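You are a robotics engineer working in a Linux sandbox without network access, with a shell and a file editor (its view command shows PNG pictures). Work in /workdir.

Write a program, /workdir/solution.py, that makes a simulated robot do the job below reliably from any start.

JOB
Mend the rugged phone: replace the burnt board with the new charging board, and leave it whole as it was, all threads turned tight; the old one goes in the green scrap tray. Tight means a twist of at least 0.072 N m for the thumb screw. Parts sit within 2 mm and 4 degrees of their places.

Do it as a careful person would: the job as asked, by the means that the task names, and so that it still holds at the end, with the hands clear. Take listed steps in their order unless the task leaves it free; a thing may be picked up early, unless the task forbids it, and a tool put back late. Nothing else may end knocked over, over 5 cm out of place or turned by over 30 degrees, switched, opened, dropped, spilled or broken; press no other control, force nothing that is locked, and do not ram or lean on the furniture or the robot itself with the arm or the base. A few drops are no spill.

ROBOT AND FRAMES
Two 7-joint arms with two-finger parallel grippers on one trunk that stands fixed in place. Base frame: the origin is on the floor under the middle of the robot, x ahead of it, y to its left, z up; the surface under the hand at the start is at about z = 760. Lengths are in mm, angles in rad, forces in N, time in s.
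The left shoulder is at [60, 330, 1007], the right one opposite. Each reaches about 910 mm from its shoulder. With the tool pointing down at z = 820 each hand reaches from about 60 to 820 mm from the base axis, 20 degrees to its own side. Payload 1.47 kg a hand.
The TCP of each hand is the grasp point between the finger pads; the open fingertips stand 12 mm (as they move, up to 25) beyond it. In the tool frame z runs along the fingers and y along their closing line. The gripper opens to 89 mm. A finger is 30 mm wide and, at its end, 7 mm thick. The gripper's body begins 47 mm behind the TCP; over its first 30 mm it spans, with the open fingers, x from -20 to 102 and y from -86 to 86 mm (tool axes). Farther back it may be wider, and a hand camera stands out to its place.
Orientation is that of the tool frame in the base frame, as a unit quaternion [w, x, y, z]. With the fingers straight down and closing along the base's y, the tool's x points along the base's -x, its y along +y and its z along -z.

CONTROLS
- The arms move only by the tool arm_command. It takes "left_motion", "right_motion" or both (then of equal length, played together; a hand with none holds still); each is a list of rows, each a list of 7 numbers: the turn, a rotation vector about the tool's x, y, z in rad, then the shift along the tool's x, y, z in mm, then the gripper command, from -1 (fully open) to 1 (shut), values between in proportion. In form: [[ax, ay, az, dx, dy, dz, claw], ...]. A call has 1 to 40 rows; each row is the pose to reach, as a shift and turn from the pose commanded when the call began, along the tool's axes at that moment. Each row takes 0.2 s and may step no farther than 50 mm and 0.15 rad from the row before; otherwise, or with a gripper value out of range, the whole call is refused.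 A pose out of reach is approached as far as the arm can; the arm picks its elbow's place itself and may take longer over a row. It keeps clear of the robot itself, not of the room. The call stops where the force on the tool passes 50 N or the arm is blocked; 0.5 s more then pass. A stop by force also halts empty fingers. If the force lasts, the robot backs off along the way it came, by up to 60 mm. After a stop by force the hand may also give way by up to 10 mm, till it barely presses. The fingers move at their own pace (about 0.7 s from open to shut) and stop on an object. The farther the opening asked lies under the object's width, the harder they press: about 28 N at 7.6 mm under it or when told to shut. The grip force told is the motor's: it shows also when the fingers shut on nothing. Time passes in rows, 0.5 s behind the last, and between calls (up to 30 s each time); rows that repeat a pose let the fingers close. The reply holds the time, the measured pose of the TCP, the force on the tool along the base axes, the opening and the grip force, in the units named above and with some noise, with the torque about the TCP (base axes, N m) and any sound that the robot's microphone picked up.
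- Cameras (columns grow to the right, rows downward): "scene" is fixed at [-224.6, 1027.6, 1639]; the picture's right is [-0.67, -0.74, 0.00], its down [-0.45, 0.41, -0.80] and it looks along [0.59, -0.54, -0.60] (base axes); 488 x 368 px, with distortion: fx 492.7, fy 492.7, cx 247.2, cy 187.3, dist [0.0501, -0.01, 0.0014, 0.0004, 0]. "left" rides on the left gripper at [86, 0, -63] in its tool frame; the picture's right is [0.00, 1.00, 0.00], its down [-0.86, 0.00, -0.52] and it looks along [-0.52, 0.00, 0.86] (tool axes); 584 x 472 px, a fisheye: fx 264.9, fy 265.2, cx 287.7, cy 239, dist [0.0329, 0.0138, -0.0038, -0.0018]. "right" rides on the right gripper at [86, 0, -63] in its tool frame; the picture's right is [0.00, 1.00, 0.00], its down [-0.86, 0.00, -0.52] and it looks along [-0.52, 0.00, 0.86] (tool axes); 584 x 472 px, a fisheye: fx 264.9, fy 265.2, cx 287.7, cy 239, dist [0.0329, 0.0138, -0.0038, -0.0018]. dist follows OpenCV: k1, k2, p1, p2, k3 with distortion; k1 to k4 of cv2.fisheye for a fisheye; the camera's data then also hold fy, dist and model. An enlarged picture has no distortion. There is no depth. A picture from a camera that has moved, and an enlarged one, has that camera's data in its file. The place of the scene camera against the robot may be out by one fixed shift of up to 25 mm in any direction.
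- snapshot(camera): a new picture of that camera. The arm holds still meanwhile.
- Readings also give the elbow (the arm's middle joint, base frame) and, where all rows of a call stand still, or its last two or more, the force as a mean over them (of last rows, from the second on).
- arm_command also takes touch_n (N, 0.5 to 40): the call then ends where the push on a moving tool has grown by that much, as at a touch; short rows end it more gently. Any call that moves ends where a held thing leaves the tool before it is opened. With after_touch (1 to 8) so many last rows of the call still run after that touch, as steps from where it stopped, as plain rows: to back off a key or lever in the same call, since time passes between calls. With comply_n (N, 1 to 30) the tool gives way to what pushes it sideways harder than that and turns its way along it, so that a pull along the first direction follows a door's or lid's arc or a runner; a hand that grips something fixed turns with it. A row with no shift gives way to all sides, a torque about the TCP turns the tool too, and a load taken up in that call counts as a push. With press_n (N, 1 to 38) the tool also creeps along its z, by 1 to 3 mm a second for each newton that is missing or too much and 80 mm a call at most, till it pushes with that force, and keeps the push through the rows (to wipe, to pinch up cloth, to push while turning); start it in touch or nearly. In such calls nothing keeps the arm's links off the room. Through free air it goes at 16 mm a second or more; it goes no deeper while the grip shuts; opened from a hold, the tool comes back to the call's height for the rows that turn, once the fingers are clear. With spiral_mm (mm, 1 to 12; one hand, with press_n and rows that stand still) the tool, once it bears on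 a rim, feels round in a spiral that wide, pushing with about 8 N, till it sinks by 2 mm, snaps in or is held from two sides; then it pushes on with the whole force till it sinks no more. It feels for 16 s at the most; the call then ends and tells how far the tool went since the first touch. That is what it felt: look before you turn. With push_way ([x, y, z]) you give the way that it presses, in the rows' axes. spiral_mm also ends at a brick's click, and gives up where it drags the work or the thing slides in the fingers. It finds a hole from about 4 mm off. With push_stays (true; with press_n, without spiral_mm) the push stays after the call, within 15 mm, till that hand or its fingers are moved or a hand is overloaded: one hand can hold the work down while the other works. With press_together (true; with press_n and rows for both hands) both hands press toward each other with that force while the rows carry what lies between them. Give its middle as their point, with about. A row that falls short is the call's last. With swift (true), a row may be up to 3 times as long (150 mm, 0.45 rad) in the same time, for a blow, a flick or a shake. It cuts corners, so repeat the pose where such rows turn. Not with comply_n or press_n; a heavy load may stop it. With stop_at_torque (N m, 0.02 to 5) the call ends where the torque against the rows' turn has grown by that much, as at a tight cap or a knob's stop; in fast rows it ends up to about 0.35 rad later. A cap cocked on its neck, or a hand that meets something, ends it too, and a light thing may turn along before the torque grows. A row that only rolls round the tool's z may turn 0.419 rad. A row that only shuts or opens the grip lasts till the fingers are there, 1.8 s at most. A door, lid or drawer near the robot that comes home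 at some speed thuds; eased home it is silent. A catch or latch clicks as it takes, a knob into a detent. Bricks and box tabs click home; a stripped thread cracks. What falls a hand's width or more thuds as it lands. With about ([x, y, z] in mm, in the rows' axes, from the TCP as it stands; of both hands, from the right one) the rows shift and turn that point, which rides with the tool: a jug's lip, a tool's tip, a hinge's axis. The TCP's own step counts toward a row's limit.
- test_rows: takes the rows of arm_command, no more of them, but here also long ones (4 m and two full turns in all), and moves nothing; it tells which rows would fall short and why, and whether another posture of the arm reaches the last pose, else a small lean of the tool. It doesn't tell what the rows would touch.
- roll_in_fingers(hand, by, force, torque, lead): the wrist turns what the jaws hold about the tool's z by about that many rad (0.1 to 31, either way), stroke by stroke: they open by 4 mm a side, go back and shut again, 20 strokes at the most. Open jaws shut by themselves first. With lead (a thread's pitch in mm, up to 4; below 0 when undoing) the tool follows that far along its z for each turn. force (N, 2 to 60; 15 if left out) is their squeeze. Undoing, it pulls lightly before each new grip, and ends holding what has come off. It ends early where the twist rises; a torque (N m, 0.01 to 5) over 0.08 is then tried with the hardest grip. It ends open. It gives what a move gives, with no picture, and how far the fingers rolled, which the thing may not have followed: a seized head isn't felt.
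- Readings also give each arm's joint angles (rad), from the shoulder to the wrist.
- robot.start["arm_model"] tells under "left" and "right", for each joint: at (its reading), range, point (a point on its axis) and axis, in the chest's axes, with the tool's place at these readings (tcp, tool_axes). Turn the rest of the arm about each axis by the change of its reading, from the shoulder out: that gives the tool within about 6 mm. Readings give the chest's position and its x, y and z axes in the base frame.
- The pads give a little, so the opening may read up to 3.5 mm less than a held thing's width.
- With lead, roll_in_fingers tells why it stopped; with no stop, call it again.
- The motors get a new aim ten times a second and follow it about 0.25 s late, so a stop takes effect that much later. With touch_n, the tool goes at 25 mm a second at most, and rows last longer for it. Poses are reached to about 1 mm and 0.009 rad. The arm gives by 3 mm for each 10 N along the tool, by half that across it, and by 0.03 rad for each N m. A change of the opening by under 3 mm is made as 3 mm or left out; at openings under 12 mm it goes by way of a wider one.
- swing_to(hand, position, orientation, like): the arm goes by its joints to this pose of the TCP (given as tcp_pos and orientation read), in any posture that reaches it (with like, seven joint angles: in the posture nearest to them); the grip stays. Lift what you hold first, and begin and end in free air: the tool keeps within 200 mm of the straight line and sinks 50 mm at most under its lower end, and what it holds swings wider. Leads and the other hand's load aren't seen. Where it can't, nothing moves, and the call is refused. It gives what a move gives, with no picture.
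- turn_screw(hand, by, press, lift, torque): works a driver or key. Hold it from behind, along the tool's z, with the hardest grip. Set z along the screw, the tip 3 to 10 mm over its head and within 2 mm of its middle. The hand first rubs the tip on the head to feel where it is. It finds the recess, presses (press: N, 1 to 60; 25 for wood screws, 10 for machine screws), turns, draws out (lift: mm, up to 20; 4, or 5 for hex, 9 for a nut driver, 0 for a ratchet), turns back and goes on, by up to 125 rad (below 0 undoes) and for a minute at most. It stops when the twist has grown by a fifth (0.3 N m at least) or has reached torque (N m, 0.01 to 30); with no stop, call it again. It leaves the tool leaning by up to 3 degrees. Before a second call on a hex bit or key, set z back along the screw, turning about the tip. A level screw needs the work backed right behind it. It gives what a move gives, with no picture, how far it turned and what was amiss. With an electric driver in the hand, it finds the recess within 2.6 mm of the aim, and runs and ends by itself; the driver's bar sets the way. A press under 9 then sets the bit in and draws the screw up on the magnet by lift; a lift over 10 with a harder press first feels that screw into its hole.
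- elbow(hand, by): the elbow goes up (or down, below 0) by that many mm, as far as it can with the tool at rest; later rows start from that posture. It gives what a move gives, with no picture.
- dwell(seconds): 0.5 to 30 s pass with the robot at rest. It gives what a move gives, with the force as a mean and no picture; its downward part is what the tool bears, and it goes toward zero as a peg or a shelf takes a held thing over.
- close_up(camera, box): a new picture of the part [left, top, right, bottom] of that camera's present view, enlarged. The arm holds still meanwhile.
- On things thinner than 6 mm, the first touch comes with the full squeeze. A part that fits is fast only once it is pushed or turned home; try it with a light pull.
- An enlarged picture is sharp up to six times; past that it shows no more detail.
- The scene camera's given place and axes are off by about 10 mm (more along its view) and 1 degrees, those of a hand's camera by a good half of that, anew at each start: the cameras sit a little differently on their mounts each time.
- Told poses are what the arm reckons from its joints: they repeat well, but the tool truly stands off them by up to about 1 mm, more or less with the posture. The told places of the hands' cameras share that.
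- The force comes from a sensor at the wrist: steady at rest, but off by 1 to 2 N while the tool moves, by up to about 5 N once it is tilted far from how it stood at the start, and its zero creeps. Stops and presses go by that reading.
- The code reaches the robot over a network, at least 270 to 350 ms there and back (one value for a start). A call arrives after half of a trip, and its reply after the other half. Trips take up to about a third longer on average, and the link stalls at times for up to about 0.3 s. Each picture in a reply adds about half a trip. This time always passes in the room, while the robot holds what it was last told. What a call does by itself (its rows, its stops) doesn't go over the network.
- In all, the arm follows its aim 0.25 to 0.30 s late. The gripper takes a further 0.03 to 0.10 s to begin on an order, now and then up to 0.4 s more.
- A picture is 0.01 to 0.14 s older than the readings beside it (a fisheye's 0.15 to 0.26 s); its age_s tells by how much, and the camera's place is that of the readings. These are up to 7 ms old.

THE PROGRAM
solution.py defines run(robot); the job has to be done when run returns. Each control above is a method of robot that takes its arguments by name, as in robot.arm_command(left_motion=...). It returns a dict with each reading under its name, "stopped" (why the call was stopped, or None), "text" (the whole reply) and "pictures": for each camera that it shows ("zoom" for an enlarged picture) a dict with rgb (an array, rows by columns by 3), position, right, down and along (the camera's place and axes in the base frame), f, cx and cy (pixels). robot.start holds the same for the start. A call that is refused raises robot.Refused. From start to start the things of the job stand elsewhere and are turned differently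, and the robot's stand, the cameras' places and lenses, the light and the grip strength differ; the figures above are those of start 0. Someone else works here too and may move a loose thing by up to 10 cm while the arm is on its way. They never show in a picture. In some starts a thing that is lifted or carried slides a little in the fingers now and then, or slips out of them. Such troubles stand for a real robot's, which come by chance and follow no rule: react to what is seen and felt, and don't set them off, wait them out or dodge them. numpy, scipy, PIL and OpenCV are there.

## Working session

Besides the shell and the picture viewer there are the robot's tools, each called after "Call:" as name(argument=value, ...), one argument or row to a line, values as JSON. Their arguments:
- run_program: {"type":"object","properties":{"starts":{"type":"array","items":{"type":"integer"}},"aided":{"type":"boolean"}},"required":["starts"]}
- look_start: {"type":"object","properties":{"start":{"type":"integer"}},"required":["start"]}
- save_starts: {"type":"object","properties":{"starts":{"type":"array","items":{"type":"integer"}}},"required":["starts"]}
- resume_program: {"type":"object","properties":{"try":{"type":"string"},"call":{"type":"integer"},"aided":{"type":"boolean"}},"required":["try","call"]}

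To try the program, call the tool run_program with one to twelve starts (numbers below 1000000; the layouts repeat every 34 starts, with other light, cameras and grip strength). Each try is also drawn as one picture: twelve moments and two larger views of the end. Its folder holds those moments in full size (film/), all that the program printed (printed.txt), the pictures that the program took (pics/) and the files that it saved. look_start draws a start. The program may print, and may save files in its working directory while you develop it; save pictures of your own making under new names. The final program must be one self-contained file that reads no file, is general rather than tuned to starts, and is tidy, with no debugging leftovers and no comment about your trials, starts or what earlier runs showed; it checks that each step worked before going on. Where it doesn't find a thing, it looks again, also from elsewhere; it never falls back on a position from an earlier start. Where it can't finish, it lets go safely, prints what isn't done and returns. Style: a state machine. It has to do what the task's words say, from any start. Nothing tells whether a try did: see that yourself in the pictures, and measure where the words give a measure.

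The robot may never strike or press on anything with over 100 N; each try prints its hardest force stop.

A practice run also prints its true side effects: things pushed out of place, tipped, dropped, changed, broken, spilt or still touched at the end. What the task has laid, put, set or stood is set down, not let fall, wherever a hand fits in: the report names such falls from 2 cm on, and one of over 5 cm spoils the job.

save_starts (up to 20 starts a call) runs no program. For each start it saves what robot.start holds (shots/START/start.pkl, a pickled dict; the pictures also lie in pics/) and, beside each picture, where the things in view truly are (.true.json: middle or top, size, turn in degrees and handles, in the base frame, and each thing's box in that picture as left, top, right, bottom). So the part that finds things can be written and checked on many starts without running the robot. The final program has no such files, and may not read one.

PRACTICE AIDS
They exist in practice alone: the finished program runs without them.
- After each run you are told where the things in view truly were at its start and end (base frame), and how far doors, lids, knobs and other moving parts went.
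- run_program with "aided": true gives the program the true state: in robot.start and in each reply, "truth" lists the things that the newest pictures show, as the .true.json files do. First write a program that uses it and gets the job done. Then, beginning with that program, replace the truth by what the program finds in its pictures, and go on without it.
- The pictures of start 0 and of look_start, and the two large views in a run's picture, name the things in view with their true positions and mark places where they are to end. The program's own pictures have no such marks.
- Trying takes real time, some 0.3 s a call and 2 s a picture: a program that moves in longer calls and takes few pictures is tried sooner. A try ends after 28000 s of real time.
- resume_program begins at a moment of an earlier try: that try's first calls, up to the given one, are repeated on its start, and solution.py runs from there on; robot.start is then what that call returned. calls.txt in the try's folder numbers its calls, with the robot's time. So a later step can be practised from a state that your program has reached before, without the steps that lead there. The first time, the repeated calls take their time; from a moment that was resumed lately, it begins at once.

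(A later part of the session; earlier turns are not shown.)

Call:
run_program(
  starts=[131,132,133,134,135,136,137,138,139,140,141,142],
  aided=true,
)

```text
start 131: the program ran to its end; ended at 780 s after 362 calls; force stops 0; side effects: none; picture: runs/037_start131/film.png
truly, at the start (base frame, mm): phone holder middle [528.0, -111.0, 769.0], turned -77.0 degrees; rugged phone middle [528.0, -111.0, 783.0], turned -77.0 degrees; charging board middle [716.0, 141.0, 774.0], turned -85.0 degrees; back shell middle [528.0, -111.0, 794.0], turned -77.0 degrees; thumb screw middle [510.0, -36.0, 797.0], turned -77.0 degrees; thumb screw middle [546.0, -186.0, 797.0], turned -77.0 degrees; green scrap tray top [555.0, 155.0, 764.0], turned -94.0 degrees; scrap tray middle [555.0, 155.0, 772.0], turned -94.0 degrees; spare part tray middle [713.0, 106.0, 767.0], turned -85.0 degrees; rugged phone leaflet middle [640.0, 471.0, 893.0], turned -85.0 degrees; red cloth middle [609.0, -468.0, 786.0], its own corners [[618.0, -389.0, 762.0], [630.0, -473.0, 775.0], [559.0, -537.0, 760.0], [539.0, -571.0, 812.0]], 22% lying open; screw dish middle [715.0, -325.0, 767.0], turned -90.0 degrees
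truly, at the end (base frame, mm): phone holder middle [528.0, -111.0, 769.0], turned -77.0 degrees; rugged phone middle [528.0, -111.0, 783.0], turned -77.0 degrees; charging board middle [541.0, -166.0, 784.0], turned -76.0 degrees; back shell middle [528.0, -112.0, 794.0], turned -77.0 degrees; thumb screw middle [510.0, -37.0, 797.0], turned 171.0 degrees; thumb screw middle [546.0, -186.0, 797.0], turned -139.0 degrees; burnt board middle [546.0, 154.0, 767.0], turned -170.0 degrees; green scrap tray top [555.0, 155.0, 764.0], turned -94.0 degrees; rugged phone leaflet middle [640.0, 471.0, 893.0], turned -85.0 degrees; red cloth middle [609.0, -468.0, 786.0], its own corners [[617.0, -390.0, 762.0], [630.0, -473.0, 775.0], [559.0, -537.0, 760.0], [539.0, -571.0, 812.0]], 22% lying open; scrap tray middle [555.0, 155.0, 772.0], turned -94.0 degrees
truly, parts that move: charger switch turns from -12 (shut) to 12 (open) degrees: -12 at the start, -12 to -12 on the way, -12 at the end; warming plate switch turns from -12 (shut) to 12 (open) degrees: -12 at the start, -12 to -12 on the way, -12 at the end; temperature dial turns from 0 (shut) to 120 (open) degrees: 0 at the start, 0 to 0 on the way, 0 at the end; battery clip turns from 0 (shut) to 100 (open) degrees: -0 at the start, -0 to -0 on the way, -0 at the end; wallet flap turns from 178 (shut) to 0 (open) degrees: 0 at the start, 0 to 0 on the way, 0 at the end; tweezer leg turns from 0 (shut) to 3 (open) degrees: -0 at the start, -0 to -0 on the way, -0 at the end
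The phone is mended.

start 132: the program ran to its end; ended at 1112 s after 504 calls; force stops 0; side effects: none; picture: runs/037_start132/film.png
truly, at the start (base frame, mm): phone holder middle [563.0, -138.0, 769.0], turned -64.0 degrees; rugged phone middle [563.0, -138.0, 783.0], turned -64.0 degrees; charging board middle [688.0, 172.0, 774.0], turned -87.0 degrees; back shell middle [563.0, -138.0, 794.0], turned -64.0 degrees; thumb screw middle [530.0, -69.0, 797.0], turned -64.0 degrees; thumb screw middle [597.0, -207.0, 797.0], turned -64.0 degrees; green scrap tray top [539.0, 139.0, 764.0], turned -74.0 degrees; scrap tray middle [539.0, 139.0, 772.0], turned -74.0 degrees; spare part tray middle [684.0, 136.0, 767.0], turned -87.0 degrees; red cloth middle [609.0, -468.0, 786.0], its own corners [[618.0, -389.0, 762.0], [630.0, -473.0, 775.0], [559.0, -537.0, 760.0], [539.0, -571.0, 812.0]], 22% lying open; rugged phone leaflet middle [590.0, 482.0, 893.0], turned -84.0 degrees; screw dish middle [715.0, -325.0, 767.0], turned -90.0 degrees
truly, at the end (base frame, mm): phone holder middle [564.0, -138.0, 769.0], turned -64.0 degrees; rugged phone middle [563.0, -138.0, 783.0], turned -64.0 degrees; charging board middle [588.0, -188.0, 784.0], turned -64.0 degrees; back shell middle [563.0, -138.0, 794.0], turned -64.0 degrees; thumb screw middle [529.0, -69.0, 797.0], turned -154.0 degrees; thumb screw middle [597.0, -207.0, 797.0], turned 168.0 degrees; burnt board middle [532.0, 136.0, 767.0], turned -150.0 degrees; green scrap tray top [539.0, 139.0, 764.0], turned -74.0 degrees; rugged phone leaflet middle [590.0, 482.0, 893.0], turned -84.0 degrees; red cloth middle [609.0, -468.0, 786.0], its own corners [[617.0, -390.0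, 762.0], [630.0, -473.0, 775.0], [559.0, -537.0, 760.0], [539.0, -571.0, 812.0]], 22% lying open; scrap tray middle [539.0, 139.0, 772.0], turned -74.0 degrees
truly, parts that move: charger switch turns from -12 (shut) to 12 (open) degrees: -12 at the start, -12 to -12 on the way, -12 at the end; warming plate switch turns from -12 (shut) to 12 (open) degrees: -12 at the start, -12 to -12 on the way, -12 at the end; temperature dial turns from 0 (shut) to 120 (open) degrees: 0 at the start, 0 to 0 on the way, 0 at the end; battery clip turns from 0 (shut) to 100 (open) degrees: -0 at the start, -0 to -0 on the way, -0 at the end; wallet flap turns from 178 (shut) to 0 (open) degrees: 0 at the start, 0 to 0 on the way, 0 at the end; tweezer leg turns from 0 (shut) to 3 (open) degrees: -0 at the start, -0 to -0 on the way, -0 at the end
While starting the thumb screws: the fingers missed the lower thumb screw
While starting the thumb screws: the fingers met something beside the lower thumb screw
While starting the thumb screws: the fingers met something beside the lower thumb screw
While starting the thumb screws: the fingers met something beside the lower thumb screw
While starting the thumb screws: the fingers met something beside the lower thumb screw
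While starting the thumb screws: the fingers met something beside the lower thumb screw
While starting the thumb screws: the fingers met something beside the lower thumb screw
The phone is mended.

start 133: the program ran to its end; ended at 830 s after 375 calls; force stops 0; side effects: none; picture: runs/037_start133/film.png
truly, at the start (base frame, mm): phone holder middle [677.0, -91.0, 769.0], turned -98.0 degrees; rugged phone middle [677.0, -91.0, 783.0], turned -98.0 degrees; charging board middle [862.0, 173.0, 774.0], turned -108.0 degrees; back shell middle [677.0, -91.0, 794.0], turned -98.0 degrees; thumb screw middle [688.0, -15.0, 797.0], turned -98.0 degrees; thumb screw middle [666.0, -167.0, 797.0], turned -98.0 degrees; green scrap tray top [693.0, 163.0, 764.0], turned -96.0 degrees; scrap tray middle [693.0, 163.0, 772.0], turned -96.0 degrees
truly, at the end (base frame, mm): phone holder middle [676.0, -91.0, 769.0], turned -98.0 degrees; rugged phone middle [676.0, -92.0, 783.0], turned -98.0 degrees; charging board middle [668.0, -147.0, 784.0], turned -98.0 degrees; back shell middle [676.0, -92.0, 794.0], turned -98.0 degrees; thumb screw middle [687.0, -15.0, 797.0], turned 169.0 degrees; thumb screw middle [665.0, -168.0, 797.0], turned 128.0 degrees; burnt board middle [688.0, 162.0, 767.0], turned -160.0 degrees; green scrap tray top [693.0, 163.0, 764.0], turned -96.0 degrees
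truly, parts that move: charger switch turns from -12 (shut) to 12 (open) degrees: -12 at the start, -12 to -12 on the way, -12 at the end; temperature dial turns from 0 (shut) to 120 (open) degrees: 0 at the start, 0 to 0 on the way, 0 at the end; warming plate switch turns from -12 (shut) to 12 (open) degrees: -12 at the start, -12 to -12 on the way, -12 at the end; wallet flap turns from 178 (shut) to 0 (open) degrees: 0 at the start, 0 to 0 on the way, 0 at the end; battery clip turns from 0 (shut) to 100 (open) degrees: -0 at the start, -0 to -0 on the way, -0 at the end; tweezer leg turns from 0 (shut) to 3 (open) degrees: -0 at the start, -0 to -0 on the way, -0 at the end
While fetching the new board: the fingers met something beside the new board
The phone is mended.

start 134: the program ran to its end; ended at 797 s after 367 calls; force stops 0; side effects: none; picture: runs/037_start134/film.png
truly, at the start (base frame, mm): phone holder middle [605.0, -133.0, 769.0], turned -113.0 degrees; rugged phone middle [605.0, -133.0, 783.0], turned -113.0 degrees; charging board middle [768.0, 156.0, 774.0], turned -88.0 degrees; back shell middle [605.0, -133.0, 794.0], turned -113.0 degrees; thumb screw middle [634.0, -62.0, 797.0], turned -113.0 degrees; thumb screw middle [575.0, -204.0, 797.0], turned -113.0 degrees; green scrap tray top [575.0, 128.0, 764.0], turned -107.0 degrees; scrap tray middle [575.0, 128.0, 772.0], turned -107.0 degrees; spare part tray middle [763.0, 121.0, 767.0], turned -88.0 degrees
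truly, at the end (base frame, mm): phone holder middle [605.0, -133.0, 769.0], turned -113.0 degrees; rugged phone middle [604.0, -133.0, 783.0], turned -113.0 degrees; charging board middle [583.0, -186.0, 784.0], turned -113.0 degrees; back shell middle [605.0, -134.0, 794.0], turned -113.0 degrees; thumb screw middle [634.0, -62.0, 797.0], turned 99.0 degrees; thumb screw middle [575.0, -205.0, 797.0], turned 115.0 degrees; burnt board middle [569.0, 129.0, 767.0], turned 180.0 degrees; green scrap tray top [575.0, 128.0, 764.0], turned -107.0 degrees; rugged phone leaflet middle [663.0, 491.0, 893.0], turned -80.0 degrees; red cloth middle [659.0, -468.0, 786.0], its own corners [[668.0, -389.0, 762.0], [680.0, -472.0, 775.0], [609.0, -537.0, 760.0], [589.0, -571.0, 812.0]], 22% lying open
truly, parts that move: charger switch turns from -12 (shut) to 12 (open) degrees: -12 at the start, -12 to -12 on the way, -12 at the end; warming plate switch turns from -12 (shut) to 12 (open) degrees: -12 at the start, -12 to -12 on the way, -12 at the end; temperature dial turns from 0 (shut) to 120 (open) degrees: 0 at the start, 0 to 0 on the way, 0 at the end; battery clip turns from 0 (shut) to 100 (open) degrees: -0 at the start, -0 to -0 on the way, -0 at the end; wallet flap turns from 178 (shut) to 0 (open) degrees: 0 at the start, 0 to 0 on the way, 0 at the end; tweezer leg turns from 0 (shut) to 3 (open) degrees: -0 at the start, -0 to -0 on the way, -0 at the end
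The phone is mended.

start 135: the program ran to its end; ended at 843 s after 374 calls; force stops 0; side effects: none; picture: runs/037_start135/film.png
truly, at the start (base frame, mm): phone holder middle [603.0, -241.0, 769.0], turned -50.0 degrees; rugged phone middle [603.0, -241.0, 783.0], turned -50.0 degrees; charging board middle [759.0, 118.0, 774.0], turned -89.0 degrees; back shell middle [603.0, -241.0, 794.0], turned -50.0 degrees; thumb screw middle [553.0, -182.0, 797.0], turned -50.0 degrees; thumb screw middle [652.0, -300.0, 797.0], turned -50.0 degrees; green scrap tray top [598.0, 62.0, 764.0], turned 159.0 degrees; scrap tray middle [598.0, 62.0, 772.0], turned 159.0 degrees; red cloth middle [659.0, -468.0, 786.0], its own corners [[668.0, -389.0, 762.0], [680.0, -473.0, 775.0], [609.0, -537.0, 760.0], [589.0, -571.0, 812.0]], 22% lying open; spare part tray middle [754.0, 83.0, 767.0], turned -89.0 degrees; rugged phone leaflet middle [659.0, 434.0, 893.0], turned -84.0 degrees; screw dish middle [765.0, -325.0, 767.0], turned -90.0 degrees
truly, at the end (base frame, mm): phone holder middle [603.0, -241.0, 769.0], turned -50.0 degrees; rugged phone middle [603.0, -242.0, 783.0], turned -50.0 degrees; charging board middle [639.0, -285.0, 784.0], turned -49.0 degrees; back shell middle [603.0, -242.0, 794.0], turned -50.0 degrees; thumb screw middle [553.0, -183.0, 797.0], turned -93.0 degrees; thumb screw middle [653.0, -300.0, 797.0], turned -108.0 degrees; green scrap tray top [598.0, 62.0, 764.0], turned 159.0 degrees; rugged phone leaflet middle [659.0, 434.0, 893.0], turned -84.0 degrees; red cloth middle [659.0, -468.0, 786.0], its own corners [[667.0, -390.0, 762.0], [680.0, -473.0, 775.0], [609.0, -537.0, 760.0], [589.0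, -571.0, 812.0]], 22% lying open
truly, parts that move: charger switch turns from -12 (shut) to 12 (open) degrees: -12 at the start, -12 to -12 on the way, -12 at the end; warming plate switch turns from -12 (shut) to 12 (open) degrees: -12 at the start, -12 to -12 on the way, -12 at the end; temperature dial turns from 0 (shut) to 120 (open) degrees: 0 at the start, 0 to 0 on the way, 0 at the end; battery clip turns from 0 (shut) to 100 (open) degrees: -0 at the start, -0 to -0 on the way, -0 at the end; wallet flap turns from 178 (shut) to 0 (open) degrees: 0 at the start, 0 to 0 on the way, 0 at the end; tweezer leg turns from 0 (shut) to 3 (open) degrees: -0 at the start, -0 to -0 on the way, -0 at the end
The phone is mended.

start 136: the program ran to its end; ended at 827 s after 375 calls; force stops 0; side effects: none; picture: runs/037_start136/film.png
truly, at the start (base frame, mm): phone holder middle [541.0, -2.0, 769.0], turned -64.0 degrees; rugged phone middle [541.0, -2.0, 783.0], turned -64.0 degrees; charging board middle [676.0, 279.0, 774.0], turned -82.0 degrees; back shell middle [541.0, -2.0, 794.0], turned -64.0 degrees; thumb screw middle [507.0, 67.0, 797.0], turned -64.0 degrees; thumb screw middle [575.0, -71.0, 797.0], turned -64.0 degrees; green scrap tray top [490.0, 213.0, 764.0], turned -95.0 degrees; scrap tray middle [490.0, 213.0, 772.0], turned -95.0 degrees; screw dish middle [715.0, -225.0, 767.0], turned -90.0 degrees; red cloth middle [609.0, -368.0, 786.0], its own corners [[618.0, -289.0, 762.0], [630.0, -373.0, 775.0], [559.0, -437.0, 760.0], [539.0, -471.0, 812.0]], 22% lying open; spare part tray middle [675.0, 243.0, 767.0], turned -82.0 degrees
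truly, at the end (base frame, mm): phone holder middle [541.0, -2.0, 769.0], turned -64.0 degrees; rugged phone middle [541.0, -2.0, 783.0], turned -64.0 degrees; charging board middle [566.0, -51.0, 784.0], turned -64.0 degrees; back shell middle [541.0, -1.0, 794.0], turned -64.0 degrees; thumb screw middle [507.0, 68.0, 797.0], turned 160.0 degrees; thumb screw middle [575.0, -71.0, 797.0], turned 163.0 degrees; burnt board middle [495.0, 217.0, 767.0], turned -132.0 degrees; green scrap tray top [489.0, 213.0, 764.0], turned -95.0 degrees; scrap tray middle [489.0, 213.0, 772.0], turned -95.0 degrees; red cloth middle [609.0, -368.0, 786.0], its own corners [[618.0, -289.0, 762.0], [630.0, -373.0, 775.0], [559.0, -437.0, 760.0], [539.0, -471.0, 812.0]], 22% lying open; rugged phone leaflet middle [631.0, 590.0, 893.0], turned -85.0 degrees
truly, parts that move: charger switch turns from -12 (shut) to 12 (open) degrees: -12 at the start, -12 to -12 on the way, -12 at the end; battery clip turns from 0 (shut) to 100 (open) degrees: -0 at the start, -0 to -0 on the way, -0 at the end; warming plate switch turns from -12 (shut) to 12 (open) degrees: -12 at the start, -12 to -12 on the way, -12 at the end; temperature dial turns from 0 (shut) to 120 (open) degrees: 0 at the start, 0 to 0 on the way, 0 at the end; wallet flap turns from 178 (shut) to 0 (open) degrees: 0 at the start, 0 to 0 on the way, 0 at the end; tweezer leg turns from 0 (shut) to 3 (open) degrees: -0 at the start, -0 to -0 on the way, -0 at the end
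While putting the burnt board in the scrap tray: the burnt board slipped out of the fingers
While fitting the battery: the battery slipped out of the fingers
The phone is mended.

start 137: the program ran to its end; ended at 870 s after 415 calls; force stops 0; side effects: none; picture: runs/037_start137/film.png
truly, at the start (base frame, mm): phone holder middle [607.0, -255.0, 769.0], turned -63.0 degrees; rugged phone middle [607.0, -255.0, 783.0], turned -63.0 degrees; charging board middle [746.0, 91.0, 774.0], turned -92.0 degrees; back shell middle [607.0, -255.0, 794.0], turned -63.0 degrees; thumb screw middle [572.0, -186.0, 797.0], turned -63.0 degrees; thumb screw middle [642.0, -323.0, 797.0], turned -63.0 degrees; green scrap tray top [585.0, 63.0, 764.0], turned -109.0 degrees; scrap tray middle [585.0, 63.0, 772.0], turned -109.0 degrees; spare part tray middle [739.0, 56.0, 767.0], turned -92.0 degrees; rugged phone leaflet middle [685.0, 421.0, 893.0], turned -80.0 degrees
truly, at the end (base frame, mm): phone holder middle [607.0, -255.0, 769.0], turned -63.0 degrees; rugged phone middle [607.0, -255.0, 783.0], turned -63.0 degrees; charging board middle [632.0, -305.0, 784.0], turned -62.0 degrees; back shell middle [607.0, -255.0, 794.0], turned -63.0 degrees; thumb screw middle [572.0, -186.0, 797.0], turned -119.0 degrees; thumb screw middle [642.0, -324.0, 797.0], turned -143.0 degrees; burnt board middle [578.0, 64.0, 767.0], turned 180.0 degrees; green scrap tray top [585.0, 63.0, 764.0], turned -109.0 degrees; rugged phone leaflet middle [685.0, 421.0, 893.0], turned -80.0 degrees; red cloth middle [659.0, -518.0, 786.0], its own corners [[668.0, -439.0, 762.0], [680.0, -523.0, 775.0], [609.0, -587.0, 760.0], [589.0, -621.0, 812.0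]], 22% lying open
truly, parts that move: charger switch turns from -12 (shut) to 12 (open) degrees: -12 at the start, -12 to -12 on the way, -12 at the end; temperature dial turns from 0 (shut) to 120 (open) degrees: 0 at the start, 0 to 0 on the way, 0 at the end; warming plate switch turns from -12 (shut) to 12 (open) degrees: -12 at the start, -12 to -12 on the way, -12 at the end; battery clip turns from 0 (shut) to 100 (open) degrees: -0 at the start, -0 to -0 on the way, -0 at the end; wallet flap turns from 178 (shut) to 0 (open) degrees: 0 at the start, 0 to 0 on the way, 0 at the end; tweezer leg turns from 0 (shut) to 3 (open) degrees: -0 at the start, -0 to -0 on the way, -0 at the end
While taking out the speaker: the speaker slipped out of the fingers
While fitting the speaker: the speaker does not sit in its place
While fitting the battery: the battery slipped out of the fingers
While fitting the battery: the fingers missed the battery
The phone is mended.

start 138: the program ran to its end; ended at 827 s after 369 calls; force stops 0; side effects: none; picture: runs/037_start138/film.png
truly, at the start (base frame, mm): phone holder middle [623.0, 0.0, 769.0], turned -110.0 degrees; rugged phone middle [623.0, 0.0, 783.0], turned -110.0 degrees; charging board middle [796.0, 286.0, 774.0], turned -103.0 degrees; back shell middle [623.0, 0.0, 794.0], turned -110.0 degrees; thumb screw middle [650.0, 73.0, 797.0], turned -110.0 degrees; thumb screw middle [597.0, -72.0, 797.0], turned -110.0 degrees; green scrap tray top [634.0, 258.0, 764.0], turned -100.0 degrees; scrap tray middle [634.0, 258.0, 772.0], turned -100.0 degrees; red cloth middle [709.0, -368.0, 786.0], its own corners [[718.0, -289.0, 762.0], [730.0, -373.0, 775.0], [659.0, -437.0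, 760.0], [639.0, -471.0, 812.0]], 22% lying open; screw dish middle [815.0, -225.0, 767.0], turned -90.0 degrees
truly, at the end (base frame, mm): phone holder middle [623.0, 1.0, 769.0], turned -110.0 degrees; rugged phone middle [623.0, 1.0, 783.0], turned -110.0 degrees; charging board middle [604.0, -51.0, 784.0], turned -110.0 degrees; back shell middle [623.0, 1.0, 794.0], turned -110.0 degrees; thumb screw middle [649.0, 74.0, 797.0], turned 164.0 degrees; thumb screw middle [597.0, -71.0, 797.0], turned 95.0 degrees; burnt board middle [634.0, 266.0, 767.0], turned -161.0 degrees; green scrap tray top [634.0, 258.0, 764.0], turned -100.0 degrees; scrap tray middle [634.0, 258.0, 772.0], turned -100.0 degrees
truly, parts that move: charger switch turns from -12 (shut) to 12 (open) degrees: -12 at the start, -12 to -12 on the way, -12 at the end; battery clip turns from 0 (shut) to 100 (open) degrees: -0 at the start, -0 to -0 on the way, -0 at the end; warming plate switch turns from -12 (shut) to 12 (open) degrees: -12 at the start, -12 to -12 on the way, -12 at the end; temperature dial turns from 0 (shut) to 120 (open) degrees: 0 at the start, 0 to 0 on the way, 0 at the end; wallet flap turns from 178 (shut) to 0 (open) degrees: 0 at the start, 0 to 0 on the way, 0 at the end; tweezer leg turns from 0 (shut) to 3 (open) degrees: -0 at the start, -0 to -0 on the way, -0 at the end
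The phone is mended.

start 139: the program ran to its end; ended at 797 s after 368 calls; force stops 0; side effects: none; picture: runs/037_start139/film.png
truly, at the start (base frame, mm): phone holder middle [631.0, -174.0, 769.0], turned -118.0 degrees; rugged phone middle [631.0, -174.0, 783.0], turned -118.0 degrees; charging board middle [809.0, 109.0, 774.0], turned -75.0 degrees; back shell middle [631.0, -174.0, 794.0], turned -118.0 degrees; thumb screw middle [667.0, -106.0, 797.0], turned -118.0 degrees; thumb screw middle [595.0, -242.0, 797.0], turned -118.0 degrees; green scrap tray top [614.0, 88.0, 764.0], turned -105.0 degrees; scrap tray middle [614.0, 88.0, 772.0], turned -105.0 degrees
truly, at the end (base frame, mm): phone holder middle [630.0, -174.0, 769.0], turned -119.0 degrees; rugged phone middle [629.0, -175.0, 783.0], turned -118.0 degrees; charging board middle [603.0, -224.0, 784.0], turned -118.0 degrees; back shell middle [630.0, -175.0, 794.0], turned -118.0 degrees; thumb screw middle [666.0, -107.0, 797.0], turned 94.0 degrees; thumb screw middle [593.0, -242.0, 797.0], turned 105.0 degrees; burnt board middle [608.0, 86.0, 767.0], turned -180.0 degrees; green scrap tray top [614.0, 88.0, 764.0], turned -105.0 degrees
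truly, parts that move: charger switch turns from -12 (shut) to 12 (open) degrees: -12 at the start, -12 to -12 on the way, -12 at the end; warming plate switch turns from -12 (shut) to 12 (open) degrees: -12 at the start, -12 to -12 on the way, -12 at the end; temperature dial turns from 0 (shut) to 120 (open) degrees: 0 at the start, 0 to 0 on the way, 0 at the end; battery clip turns from 0 (shut) to 100 (open) degrees: -0 at the start, -0 to -0 on the way, -0 at the end; wallet flap turns from 178 (shut) to 0 (open) degrees: 0 at the start, 0 to 0 on the way, 0 at the end; tweezer leg turns from 0 (shut) to 3 (open) degrees: -0 at the start, -0 to -0 on the way, -0 at the end
While taking off the back shell: the back shell slipped out of the fingers
The phone is mended.

start 140: the program ran to its end; ended at 784 s after 375 calls; force stops 0; side effects: none; picture: runs/037_start140/film.png
truly, at the start (base frame, mm): phone holder middle [564.0, -36.0, 769.0], turned -87.0 degrees; rugged phone middle [564.0, -36.0, 783.0], turned -87.0 degrees; charging board middle [782.0, 198.0, 774.0], turned -90.0 degrees; back shell middle [564.0, -36.0, 794.0], turned -87.0 degrees; thumb screw middle [560.0, 41.0, 797.0], turned -87.0 degrees; thumb screw middle [568.0, -113.0, 797.0], turned -87.0 degrees; green scrap tray top [641.0, 194.0, 764.0], turned -91.0 degrees; scrap tray middle [641.0, 194.0, 772.0], turned -91.0 degrees; spare part tray middle [775.0, 163.0, 767.0], turned -90.0 degrees; red cloth middle [659.0, -418.0, 786.0], its own corners [[668.0, -339.0, 762.0], [680.0, -423.0, 775.0], [609.0, -487.0, 760.0], [589.0, -521.0, 812.0]], 22% lying open
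truly, at the end (base frame, mm): phone holder middle [564.0, -36.0, 769.0], turned -87.0 degrees; rugged phone middle [564.0, -36.0, 783.0], turned -87.0 degrees; charging board middle [568.0, -92.0, 784.0], turned -87.0 degrees; back shell middle [564.0, -36.0, 794.0], turned -87.0 degrees; thumb screw middle [714.0, 11.0, 768.0], turned 96.0 degrees; thumb screw middle [688.0, -126.0, 768.0], turned 68.0 degrees; burnt board middle [633.0, 191.0, 767.0], turned -170.0 degrees; green scrap tray top [641.0, 194.0, 764.0], turned -91.0 degrees; red cloth middle [659.0, -418.0, 786.0], its own corners [[668.0, -339.0, 762.0], [680.0, -423.0, 775.0], [609.0, -487.0, 760.0], [589.0, -521.0, 812.0]], 22% lying open; rugged phone leaflet middle [716.0, 501.0, 893.0], turned -91.0 degrees
truly, parts that move: charger switch turns from -12 (shut) to 12 (open) degrees: -12 at the start, -12 to -12 on the way, -12 at the end; warming plate switch turns from -12 (shut) to 12 (open) degrees: -12 at the start, -12 to -12 on the way, -12 at the end; battery clip turns from 0 (shut) to 100 (open) degrees: -0 at the start, -0 to -0 on the way, -0 at the end; temperature dial turns from 0 (shut) to 120 (open) degrees: 0 at the start, 0 to 0 on the way, 0 at the end; wallet flap turns from 178 (shut) to 0 (open) degrees: 0 at the start, 0 to 0 on the way, 0 at the end; tweezer leg turns from 0 (shut) to 3 (open) degrees: -0 at the start, -0 to -0 on the way, -0 at the end
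While taking off the back shell: the back shell slipped out of the fingers
While starting the thumb screws: the fingers missed the upper thumb screw
While starting the thumb screws: the right hand did not get there (it fell short)
While starting the thumb screws: the right hand did not get there (it fell short)
While starting the thumb screws: the right hand did not get there (it fell short)
While starting the thumb screws: the right hand did not get there (it fell short)
While starting the thumb screws: the right hand did not get there (it fell short)
While starting the thumb screws: the right hand did not get there (it fell short)
While starting the thumb screws: the right hand did not get there (it fell short)
While starting the thumb screws: the right hand did not get there (it fell short)
While starting the thumb screws: the right hand did not get there (it fell short)
Not done: starting the thumb screws; tightening the thumb screws

start 141: the program ran to its end; ended at 823 s after 382 calls; force stops 0; side effects: none; picture: runs/037_start141/film.png
truly, at the start (base frame, mm): phone holder middle [561.0, -99.0, 769.0], turned -81.0 degrees; rugged phone middle [561.0, -99.0, 783.0], turned -81.0 degrees; charging board middle [715.0, 235.0, 774.0], turned -85.0 degrees; back shell middle [561.0, -99.0, 794.0], turned -81.0 degrees; thumb screw middle [549.0, -23.0, 797.0], turned -81.0 degrees; thumb screw middle [572.0, -176.0, 797.0], turned -81.0 degrees; green scrap tray top [559.0, 157.0, 764.0], turned -106.0 degrees; scrap tray middle [559.0, 157.0, 772.0], turned -106.0 degrees; spare part tray middle [712.0, 200.0, 767.0], turned -85.0 degrees; red cloth middle [659.0, -418.0, 786.0], its own corners [[668.0, -339.0, 762.0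], [680.0, -423.0, 775.0], [609.0, -487.0, 760.0], [589.0, -521.0, 812.0]], 22% lying open
truly, at the end (base frame, mm): phone holder middle [561.0, -99.0, 769.0], turned -81.0 degrees; rugged phone middle [560.0, -99.0, 783.0], turned -81.0 degrees; charging board middle [569.0, -155.0, 784.0], turned -81.0 degrees; back shell middle [561.0, -99.0, 794.0], turned -81.0 degrees; thumb screw middle [549.0, -23.0, 797.0], turned 149.0 degrees; thumb screw middle [572.0, -175.0, 797.0], turned 175.0 degrees; burnt board middle [553.0, 156.0, 767.0], turned 180.0 degrees; green scrap tray top [559.0, 157.0, 764.0], turned -106.0 degrees; red cloth middle [659.0, -418.0, 786.0], its own corners [[667.0, -341.0, 762.0], [680.0, -423.0, 775.0], [609.0, -487.0, 760.0], [589.0, -521.0, 812.0]], 22% lying open; scrap tray middle [559.0, 157.0, 772.0], turned -106.0 degrees
truly, parts that move: charger switch turns from -12 (shut) to 12 (open) degrees: -12 at the start, -12 to -12 on the way, -12 at the end; warming plate switch turns from -12 (shut) to 12 (open) degrees: -12 at the start, -12 to -12 on the way, -12 at the end; battery clip turns from 0 (shut) to 100 (open) degrees: -0 at the start, -0 to -0 on the way, -0 at the end; temperature dial turns from 0 (shut) to 120 (open) degrees: 0 at the start, 0 to 0 on the way, 0 at the end; tweezer leg turns from 0 (shut) to 3 (open) degrees: -0 at the start, -0 to -0 on the way, -0 at the end; wallet flap turns from 178 (shut) to 0 (open) degrees: 0 at the start, 0 to 0 on the way, 0 at the end
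While fetching the new board: the fingers met something beside the new board
While fitting the battery: the battery slipped out of the fingers
The phone is mended.

start 142: the program ran to its end; ended at 814 s after 367 calls; force stops 0; side effects: none; picture: runs/037_start142/film.png
truly, at the start (base frame, mm): phone holder middle [560.0, -133.0, 769.0], turned -94.0 degrees; rugged phone middle [560.0, -133.0, 783.0], turned -94.0 degrees; charging board middle [727.0, 110.0, 774.0], turned -87.0 degrees; back shell middle [560.0, -133.0, 794.0], turned -94.0 degrees; thumb screw middle [565.0, -56.0, 797.0], turned -94.0 degrees; thumb screw middle [555.0, -210.0, 797.0], turned -94.0 degrees; green scrap tray top [557.0, 141.0, 764.0], turned -109.0 degrees; scrap tray middle [557.0, 141.0, 772.0], turned -109.0 degrees; red cloth middle [609.0, -468.0, 786.0], its own corners [[618.0, -389.0, 762.0], [630.0, -473.0, 775.0], [559.0, -537.0, 760.0], [539.0, -571.0, 812.0]], 22% lying open
truly, at the end (base frame, mm): phone holder middle [561.0, -133.0, 769.0], turned -94.0 degrees; rugged phone middle [560.0, -134.0, 783.0], turned -94.0 degrees; charging board middle [557.0, -190.0, 784.0], turned -94.0 degrees; back shell middle [560.0, -134.0, 794.0], turned -94.0 degrees; thumb screw middle [565.0, -57.0, 797.0], turned 122.0 degrees; thumb screw middle [555.0, -210.0, 797.0], turned -175.0 degrees; burnt board middle [553.0, 140.0, 767.0], turned 180.0 degrees; green scrap tray top [557.0, 141.0, 764.0], turned -109.0 degrees; rugged phone leaflet middle [620.0, 478.0, 893.0], turned -99.0 degrees; red cloth middle [609.0, -468.0, 786.0], its own corners [[617.0, -391.0, 762.0], [630.0, -473.0, 775.0], [559.0, -537.0, 760.0],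 [539.0, -571.0, 812.0]], 22% lying open; scrap tray middle [557.0, 141.0, 772.0], turned -109.0 degrees
truly, parts that move: charger switch turns from -12 (shut) to 12 (open) degrees: -12 at the start, -12 to -12 on the way, -12 at the end; warming plate switch turns from -12 (shut) to 12 (open) degrees: -12 at the start, -12 to -12 on the way, -12 at the end; temperature dial turns from 0 (shut) to 120 (open) degrees: 0 at the start, 0 to 0 on the way, 0 at the end; battery clip turns from 0 (shut) to 100 (open) degrees: -0 at the start, -0 to -0 on the way, -0 at the end; wallet flap turns from 178 (shut) to 0 (open) degrees: 0 at the start, 0 to 0 on the way, 0 at the end; tweezer leg turns from 0 (shut) to 3 (open) degrees: -0 at the start, -0 to -0 on the way, -0 at the end
The phone is mended.
```

```bash
cd /workdir; cat lg.sh at.sh; ./lg.sh 037_start140 "STATE SCREWS_IN" 90 "screw" 220
```

```text
#!/bin/bash
# lg.sh RUN "from pattern" nlines "regex of TRUE things to keep" [width]
awk -v s="$2" 'index($0,s){f=1} f' runs/$1/log.txt | grep -v "TEXT head\|JOINTS" | awk -v k="${4:-NONE}" '!/TRUE/ || $0 ~ k' | sed -e 's/  */ /g' -e 's/\[ /[/g' -e 's/ \]/]/g' -e 's/-0\. /0 /g' -e 's/\b0\. /0 /g' -e 's/stopped in row \([0-9]*\).*F was asked.*/TOUCH\1/' -e "s/{'touch_n': \([0-9.]*\)}/T\1/" -e 's/(right hand)//' -e "s/{'head.*//" -e 's/\.0\b//g' -e 's/ Mz [-0-9.]*//' -e 's/ j7 [-0-9.]*//' | cut -c1-${5:-150} | head -${3:-60}
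#!/bin/bash
# at.sh RUN "pattern" occurrence nlines "TRUE regex" [width]
n=$(grep -n "$2" runs/$1/log.txt | sed -n "${3}p" | cut -d: -f1); mkdir -p runs/tmp; tail -n +$n runs/$1/log.txt | grep -v "r 2r\[ *-\?0\. *-\?0\. *-\?0\. *-\?0\. *-\?0\. *-\?0\. " > runs/tmp/log.txt; ./lg.sh tmp "" $4 "$5" ${6:-125}
STATE SCREWS_IN after call 275
 #276 t557 r 1r[0 0 0 0.13 -0.19 0.15 0.32] -> [564.5, -36.3, 875.3] F[0, 0, 0.2] w30/0 
 #277 t558 r 2r[0 0 0 0 0 0 0.32] -> [564.5, -36.3, 875.3] F[0, 0.2, 0.26] w30/0 
 #278 close_up [144, 55, 446, 357]
 fit [564.23 -36.5 794.94] yaw -86.82 tilt 0.08 1.00
 fit [564.23 -36.5 794.94] yaw -86.82 tilt 0.08 1.00
 fit [563.79 -28.52 794.92] yaw -86.81 tilt 0.08 0.85
 fit [564.68 -44.45 794.98] yaw -86.83 tilt 0.10 0.88
 fit [564.22 -36.47 794.98] yaw -86.78 tilt 0.01 1.00
 #279 t565 r 21r[0 0 2.92 -23.36 112.06 18.43 0.48] -> [677.1, -53.7, 856.5] F[0.1, 0.3, 0.5] w22.8/0 
 #280 t566 r 3r[0 0 0.28 4.53 -9.92 11.25 0.48] -> [687.5, -54.9, 844.9] F[0, 0.2, 0.2] w22.8/0 
 #281 t567 r 2r[0 0 0 0 0 0 0.48] -> [687.4, -55, 844.8] F[-0.05, 0.37, 0.44] w22.8/0 
 #282 close_up [252, 207, 338, 293]
 screw 0.34 tilt 0.00 [688.46 -54.77 776.] yaw -180.00 tilt 0.00
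 disc 0.56 [688.31 -54.47 776.]
 #283 t570 r 1r[0 0 0 -0.62 -0.36 15.76 0.48] -> [688.6, -54.9, 829.6] F[0.2, 0.4, 0.7] w22.8/0 
 TRUE thumb screw [701, -22, 768] 96 180
 #284 t572 r 4r[0 0 0 -0.05 0.03 31.02 0.48] T6 -> [688.4, -54.4, 798] F[-0.3, 0.7, 0.3] w22.8/0 
 TRUE thumb screw [714, 11, 768] 96 180
 #285 t574 r 4r[0 0 0 0 0 5. 0.48] T4 -> [688.3, -54.6, 792.4] F[0, 0.4, 0.2] w22.8/0 
 #286 t575 r 1r[0 0 0 0 0 0 0.95] -> [688.4, -54.6, 792.8] F[-0.11, 0.42, 0.2] w1.9/0 
 #287 t576 r 1r[0 0 0 0 0 0 0.48] -> [688.4, -54.6, 792.7] F[-0.1, 0.39, 0.22] w23.2/0 
 #288 t578 r 3r[0 0 0 0.06 -0.01 -40. 0.48] -> [687.6, -54.5, 832.6] F[0.2, 0.1, -0.3] w23.2/0 
SETBACK Setback the fingers missed the upper thumb screw
STATE SCREWS_IN after call 288
 #289 t583 r 21r[0 0 -2.78 -15.62 107.82 -39.41 0.32] -> [580.6, -40, 872.3] F[0.1, 0.5, 0.4] w30/0 
 #290 t585 r 3r[0 0 -0.42 -3.51 -15.96 -2.61 0.32] -> [564.2, -37.4, 874.8] F[-0.2, 0.5, 0.1] w30/0 
 #291 t586 r 2r[0 0 0 0 0 0 0.32] -> [564.2, -37.1, 875.1] F[-0.05, 0.23, 0.29] w30/0 
 #292 close_up [145, 54, 447, 356]
 fit [564.22 -36.52 795.] yaw -86.84 tilt 0.12 1.00
 fit [564.22 -36.52 795.] yaw -86.84 tilt 0.12 1.00
 fit [563.77 -28.52 795.] yaw -86.82 tilt 0.10 0.85
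 fit [564.66 -44.46 795.05] yaw -86.84 tilt 0.12 0.88
 fit [564.21 -36.52 794.98] yaw -86.79 tilt 0.01 1.00
 #293 t592 r 21r[0 0 2.92 -22.64 112.15 18.28 0.48] -> [677.8, -52.5, 856.5] F[0, 0.4, 0.3] w23.2/0 
 #294 t594 r 3r[0 0 0.28 4.44 -9.95 11.24 0.48] -> [689, -54.4, 846] F[0.1, 0.4, 0.3] w23.2/0 
 #295 t595 r 2r[0 0 0 0 0 0 0.48] -> [688.8, -54.4, 845.6] F[0.15, 0.32, 0.49] w23.2/0 
 #296 close_up [254, 206, 340, 292]
 screw 0.04 tilt 1.57 [683.56 -56.08 802.] yaw -120.00 tilt 0.00
 #297 close_up [194, 139, 399, 344]
 screw 0.16 tilt 0.86 [737.76 -28.84 771.8] yaw 72.00 tilt 0.00
 #298 t602 r 3r[0 0 0 -0.05 0.44 -109.94 0.48] -> [687.7, -54.7, 953.8] F[0, -0.1, -0.7] w23.2/0 
 #299 t603 r 2r[0 0 0 0 0 0 0.48] -> [688, -54.5, 955] F[0.03, 0.16, 0.36] w23.2/0 
 #300 close_up [323, 35, 454, 166]
 screw 0.23 tilt 0.86 [616.54 -109.09 790.8] yaw 108.00 tilt 0.00
 #301 close_up [322, 131, 436, 245]
 screw 0.13 tilt 0.86 [616.46 -104.65 790.8] yaw 120.00 tilt 0.00
 #302 close_up [317, 210, 417, 310]
 screw 0.19 tilt 0.86 [601.86 40.88 771.8] yaw 144.00 tilt 0.00
 #303 close_up [223, 25, 363, 165]
 screw 0.13 tilt 0.86 [680.43 -133.35 771.8] yaw 48.00 tilt 0.00
 #304 close_up [230, 124, 355, 249]
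 screw 0.37 tilt 0.00 [713.79 7.49 776.] yaw -180.00 tilt 0.00
 #305 close_up [239, 207, 345, 314]
 screw 0.35 tilt 3.14 [712.65 -1.54 779.] yaw -180.00 tilt 0.00
 #306 close_up [131, 35, 263, 166]
 screw 0.14 tilt 0.86 [745.79 -119.68 806.8] yaw -24.00 tilt 0.00
 #307 close_up [148, 131, 264, 246]
 screw 0.16 tilt 0.86 [820.23 -6.68 790.8] yaw -36.00 tilt 0.00
 #308 close_up [167, 210, 268, 311]
 screw 0.14 tilt 0.86 [825.09 113.78 771.8] yaw 72.00 tilt 0.00
 #309 t638 r 4r[0 0 0 -48.71 0.03 109.67 0.48] -> [688.1, -5.7, 846.2] F[-0.1, 0.6, 0.3] w23.2/0 
 #310 t639 r 2r[0 0 0 0 0 0 0.48] -> [688, -5.6, 845.8] F[0.01, 0.4, 0.22] w23.2/0 
 #311 close_up [216, 226, 297, 307]
 screw 0.41 tilt 3.14 [714.43 10.51 760.] yaw -180.00 tilt 0.00
 disc 0.15 [715.03 9.46 760.]
 #312 t642 r 1r[0 0 0 3.55 -6.97 7.54 0.39] -> [694.5, -8.9, 837.7] F[-0.4, 0.5, -0.1] w27.4/0 
 #313 t644 r 2r[0 0 0 0 0 0 0.39] -> [694.5, -9, 837.6] F[-0.28, 0.47, -0.03] w27.4/0 
 #314 close_up [228, 229, 305, 306]
 screw 0.24 tilt 3.14 [714.3 10.62 760.] yaw -180.00 tilt 0.00
 disc 0.18 [714.9 9.57 760.]
 #315 t646 r 1r[0 0 0 -9.82 -19.47 15.84 0.39] -> [703.9, -5.4, 830] F[-0.3, 0.4, -0.5] w27.4/0 
SETBACK Setback the right hand did not get there (it fell short)
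STATE SCREWS_IN after call 315
 #316 t652 r 21r[0 0 -2.78 26.83 121.45 -42.58 0.32] -> [581.8, -32.4, 871.5] F[-0.3, 1, 0.1] w30/0 
 #317 t653 r 3r[0 0 -0.42 -10.23 -15.61 -2.6 0.32] -> [563.8, -35.9, 874.3] F[0.1, 0.3, 0.2] w30/0 
 #318 t654 r 2r[0 0 0 0 0 0 0.32] -> [564, -35.7, 874.6] F[0.13, 0.47, 0.31] w30/0 
 #319 close_up [143, 55, 446, 358]
 fit [564.32 -36.26 794.99] yaw -86.82 tilt 0.11 1.00
 fit [564.32 -36.26 794.99] yaw -86.82 tilt 0.11 1.00
 fit [563.87 -28.27 794.98] yaw -86.81 tilt 0.10 0.85
 fit [564.76 -44.21 795.02] yaw -86.82 tilt 0.11 0.88
 fit [564.31 -36.25 794.98] yaw -86.78 tilt 0.01 1.00
 #320 t661 r 21r[0 -0.01 2.92 18.1 120.68 18.21 0.39] -> [683.6, -11, 856.3] F[-0.1, 0.6, 0.3] w27.4/0 
 #321 t662 r 3r[0 0 0.28 0.88 -11.6 18.59 0.39] -> [694.5, -8.8, 837.9] F[0.1, 0.7, 0.3] w27.4/0 
 #322 t664 r 2r[0 0 0 0 0 0 0.39] -> [694.6, -8.9, 837.9] F[0.17, 0.51, 0.35] w27.4/0 
 #323 close_up [229, 228, 306, 305]
 screw 0.24 tilt 3.14 [714.45 10.34 760.] yaw -180.00 tilt 0.00
 disc 0.18 [714.75 9.59 760.]
 #324 t666 r 1r[0 0 0 -9.33 -19.68 15.88 0.39] -> [703.2, -5.2, 831.2] F[0, 0.6, -0.2] w27.4/0 
```

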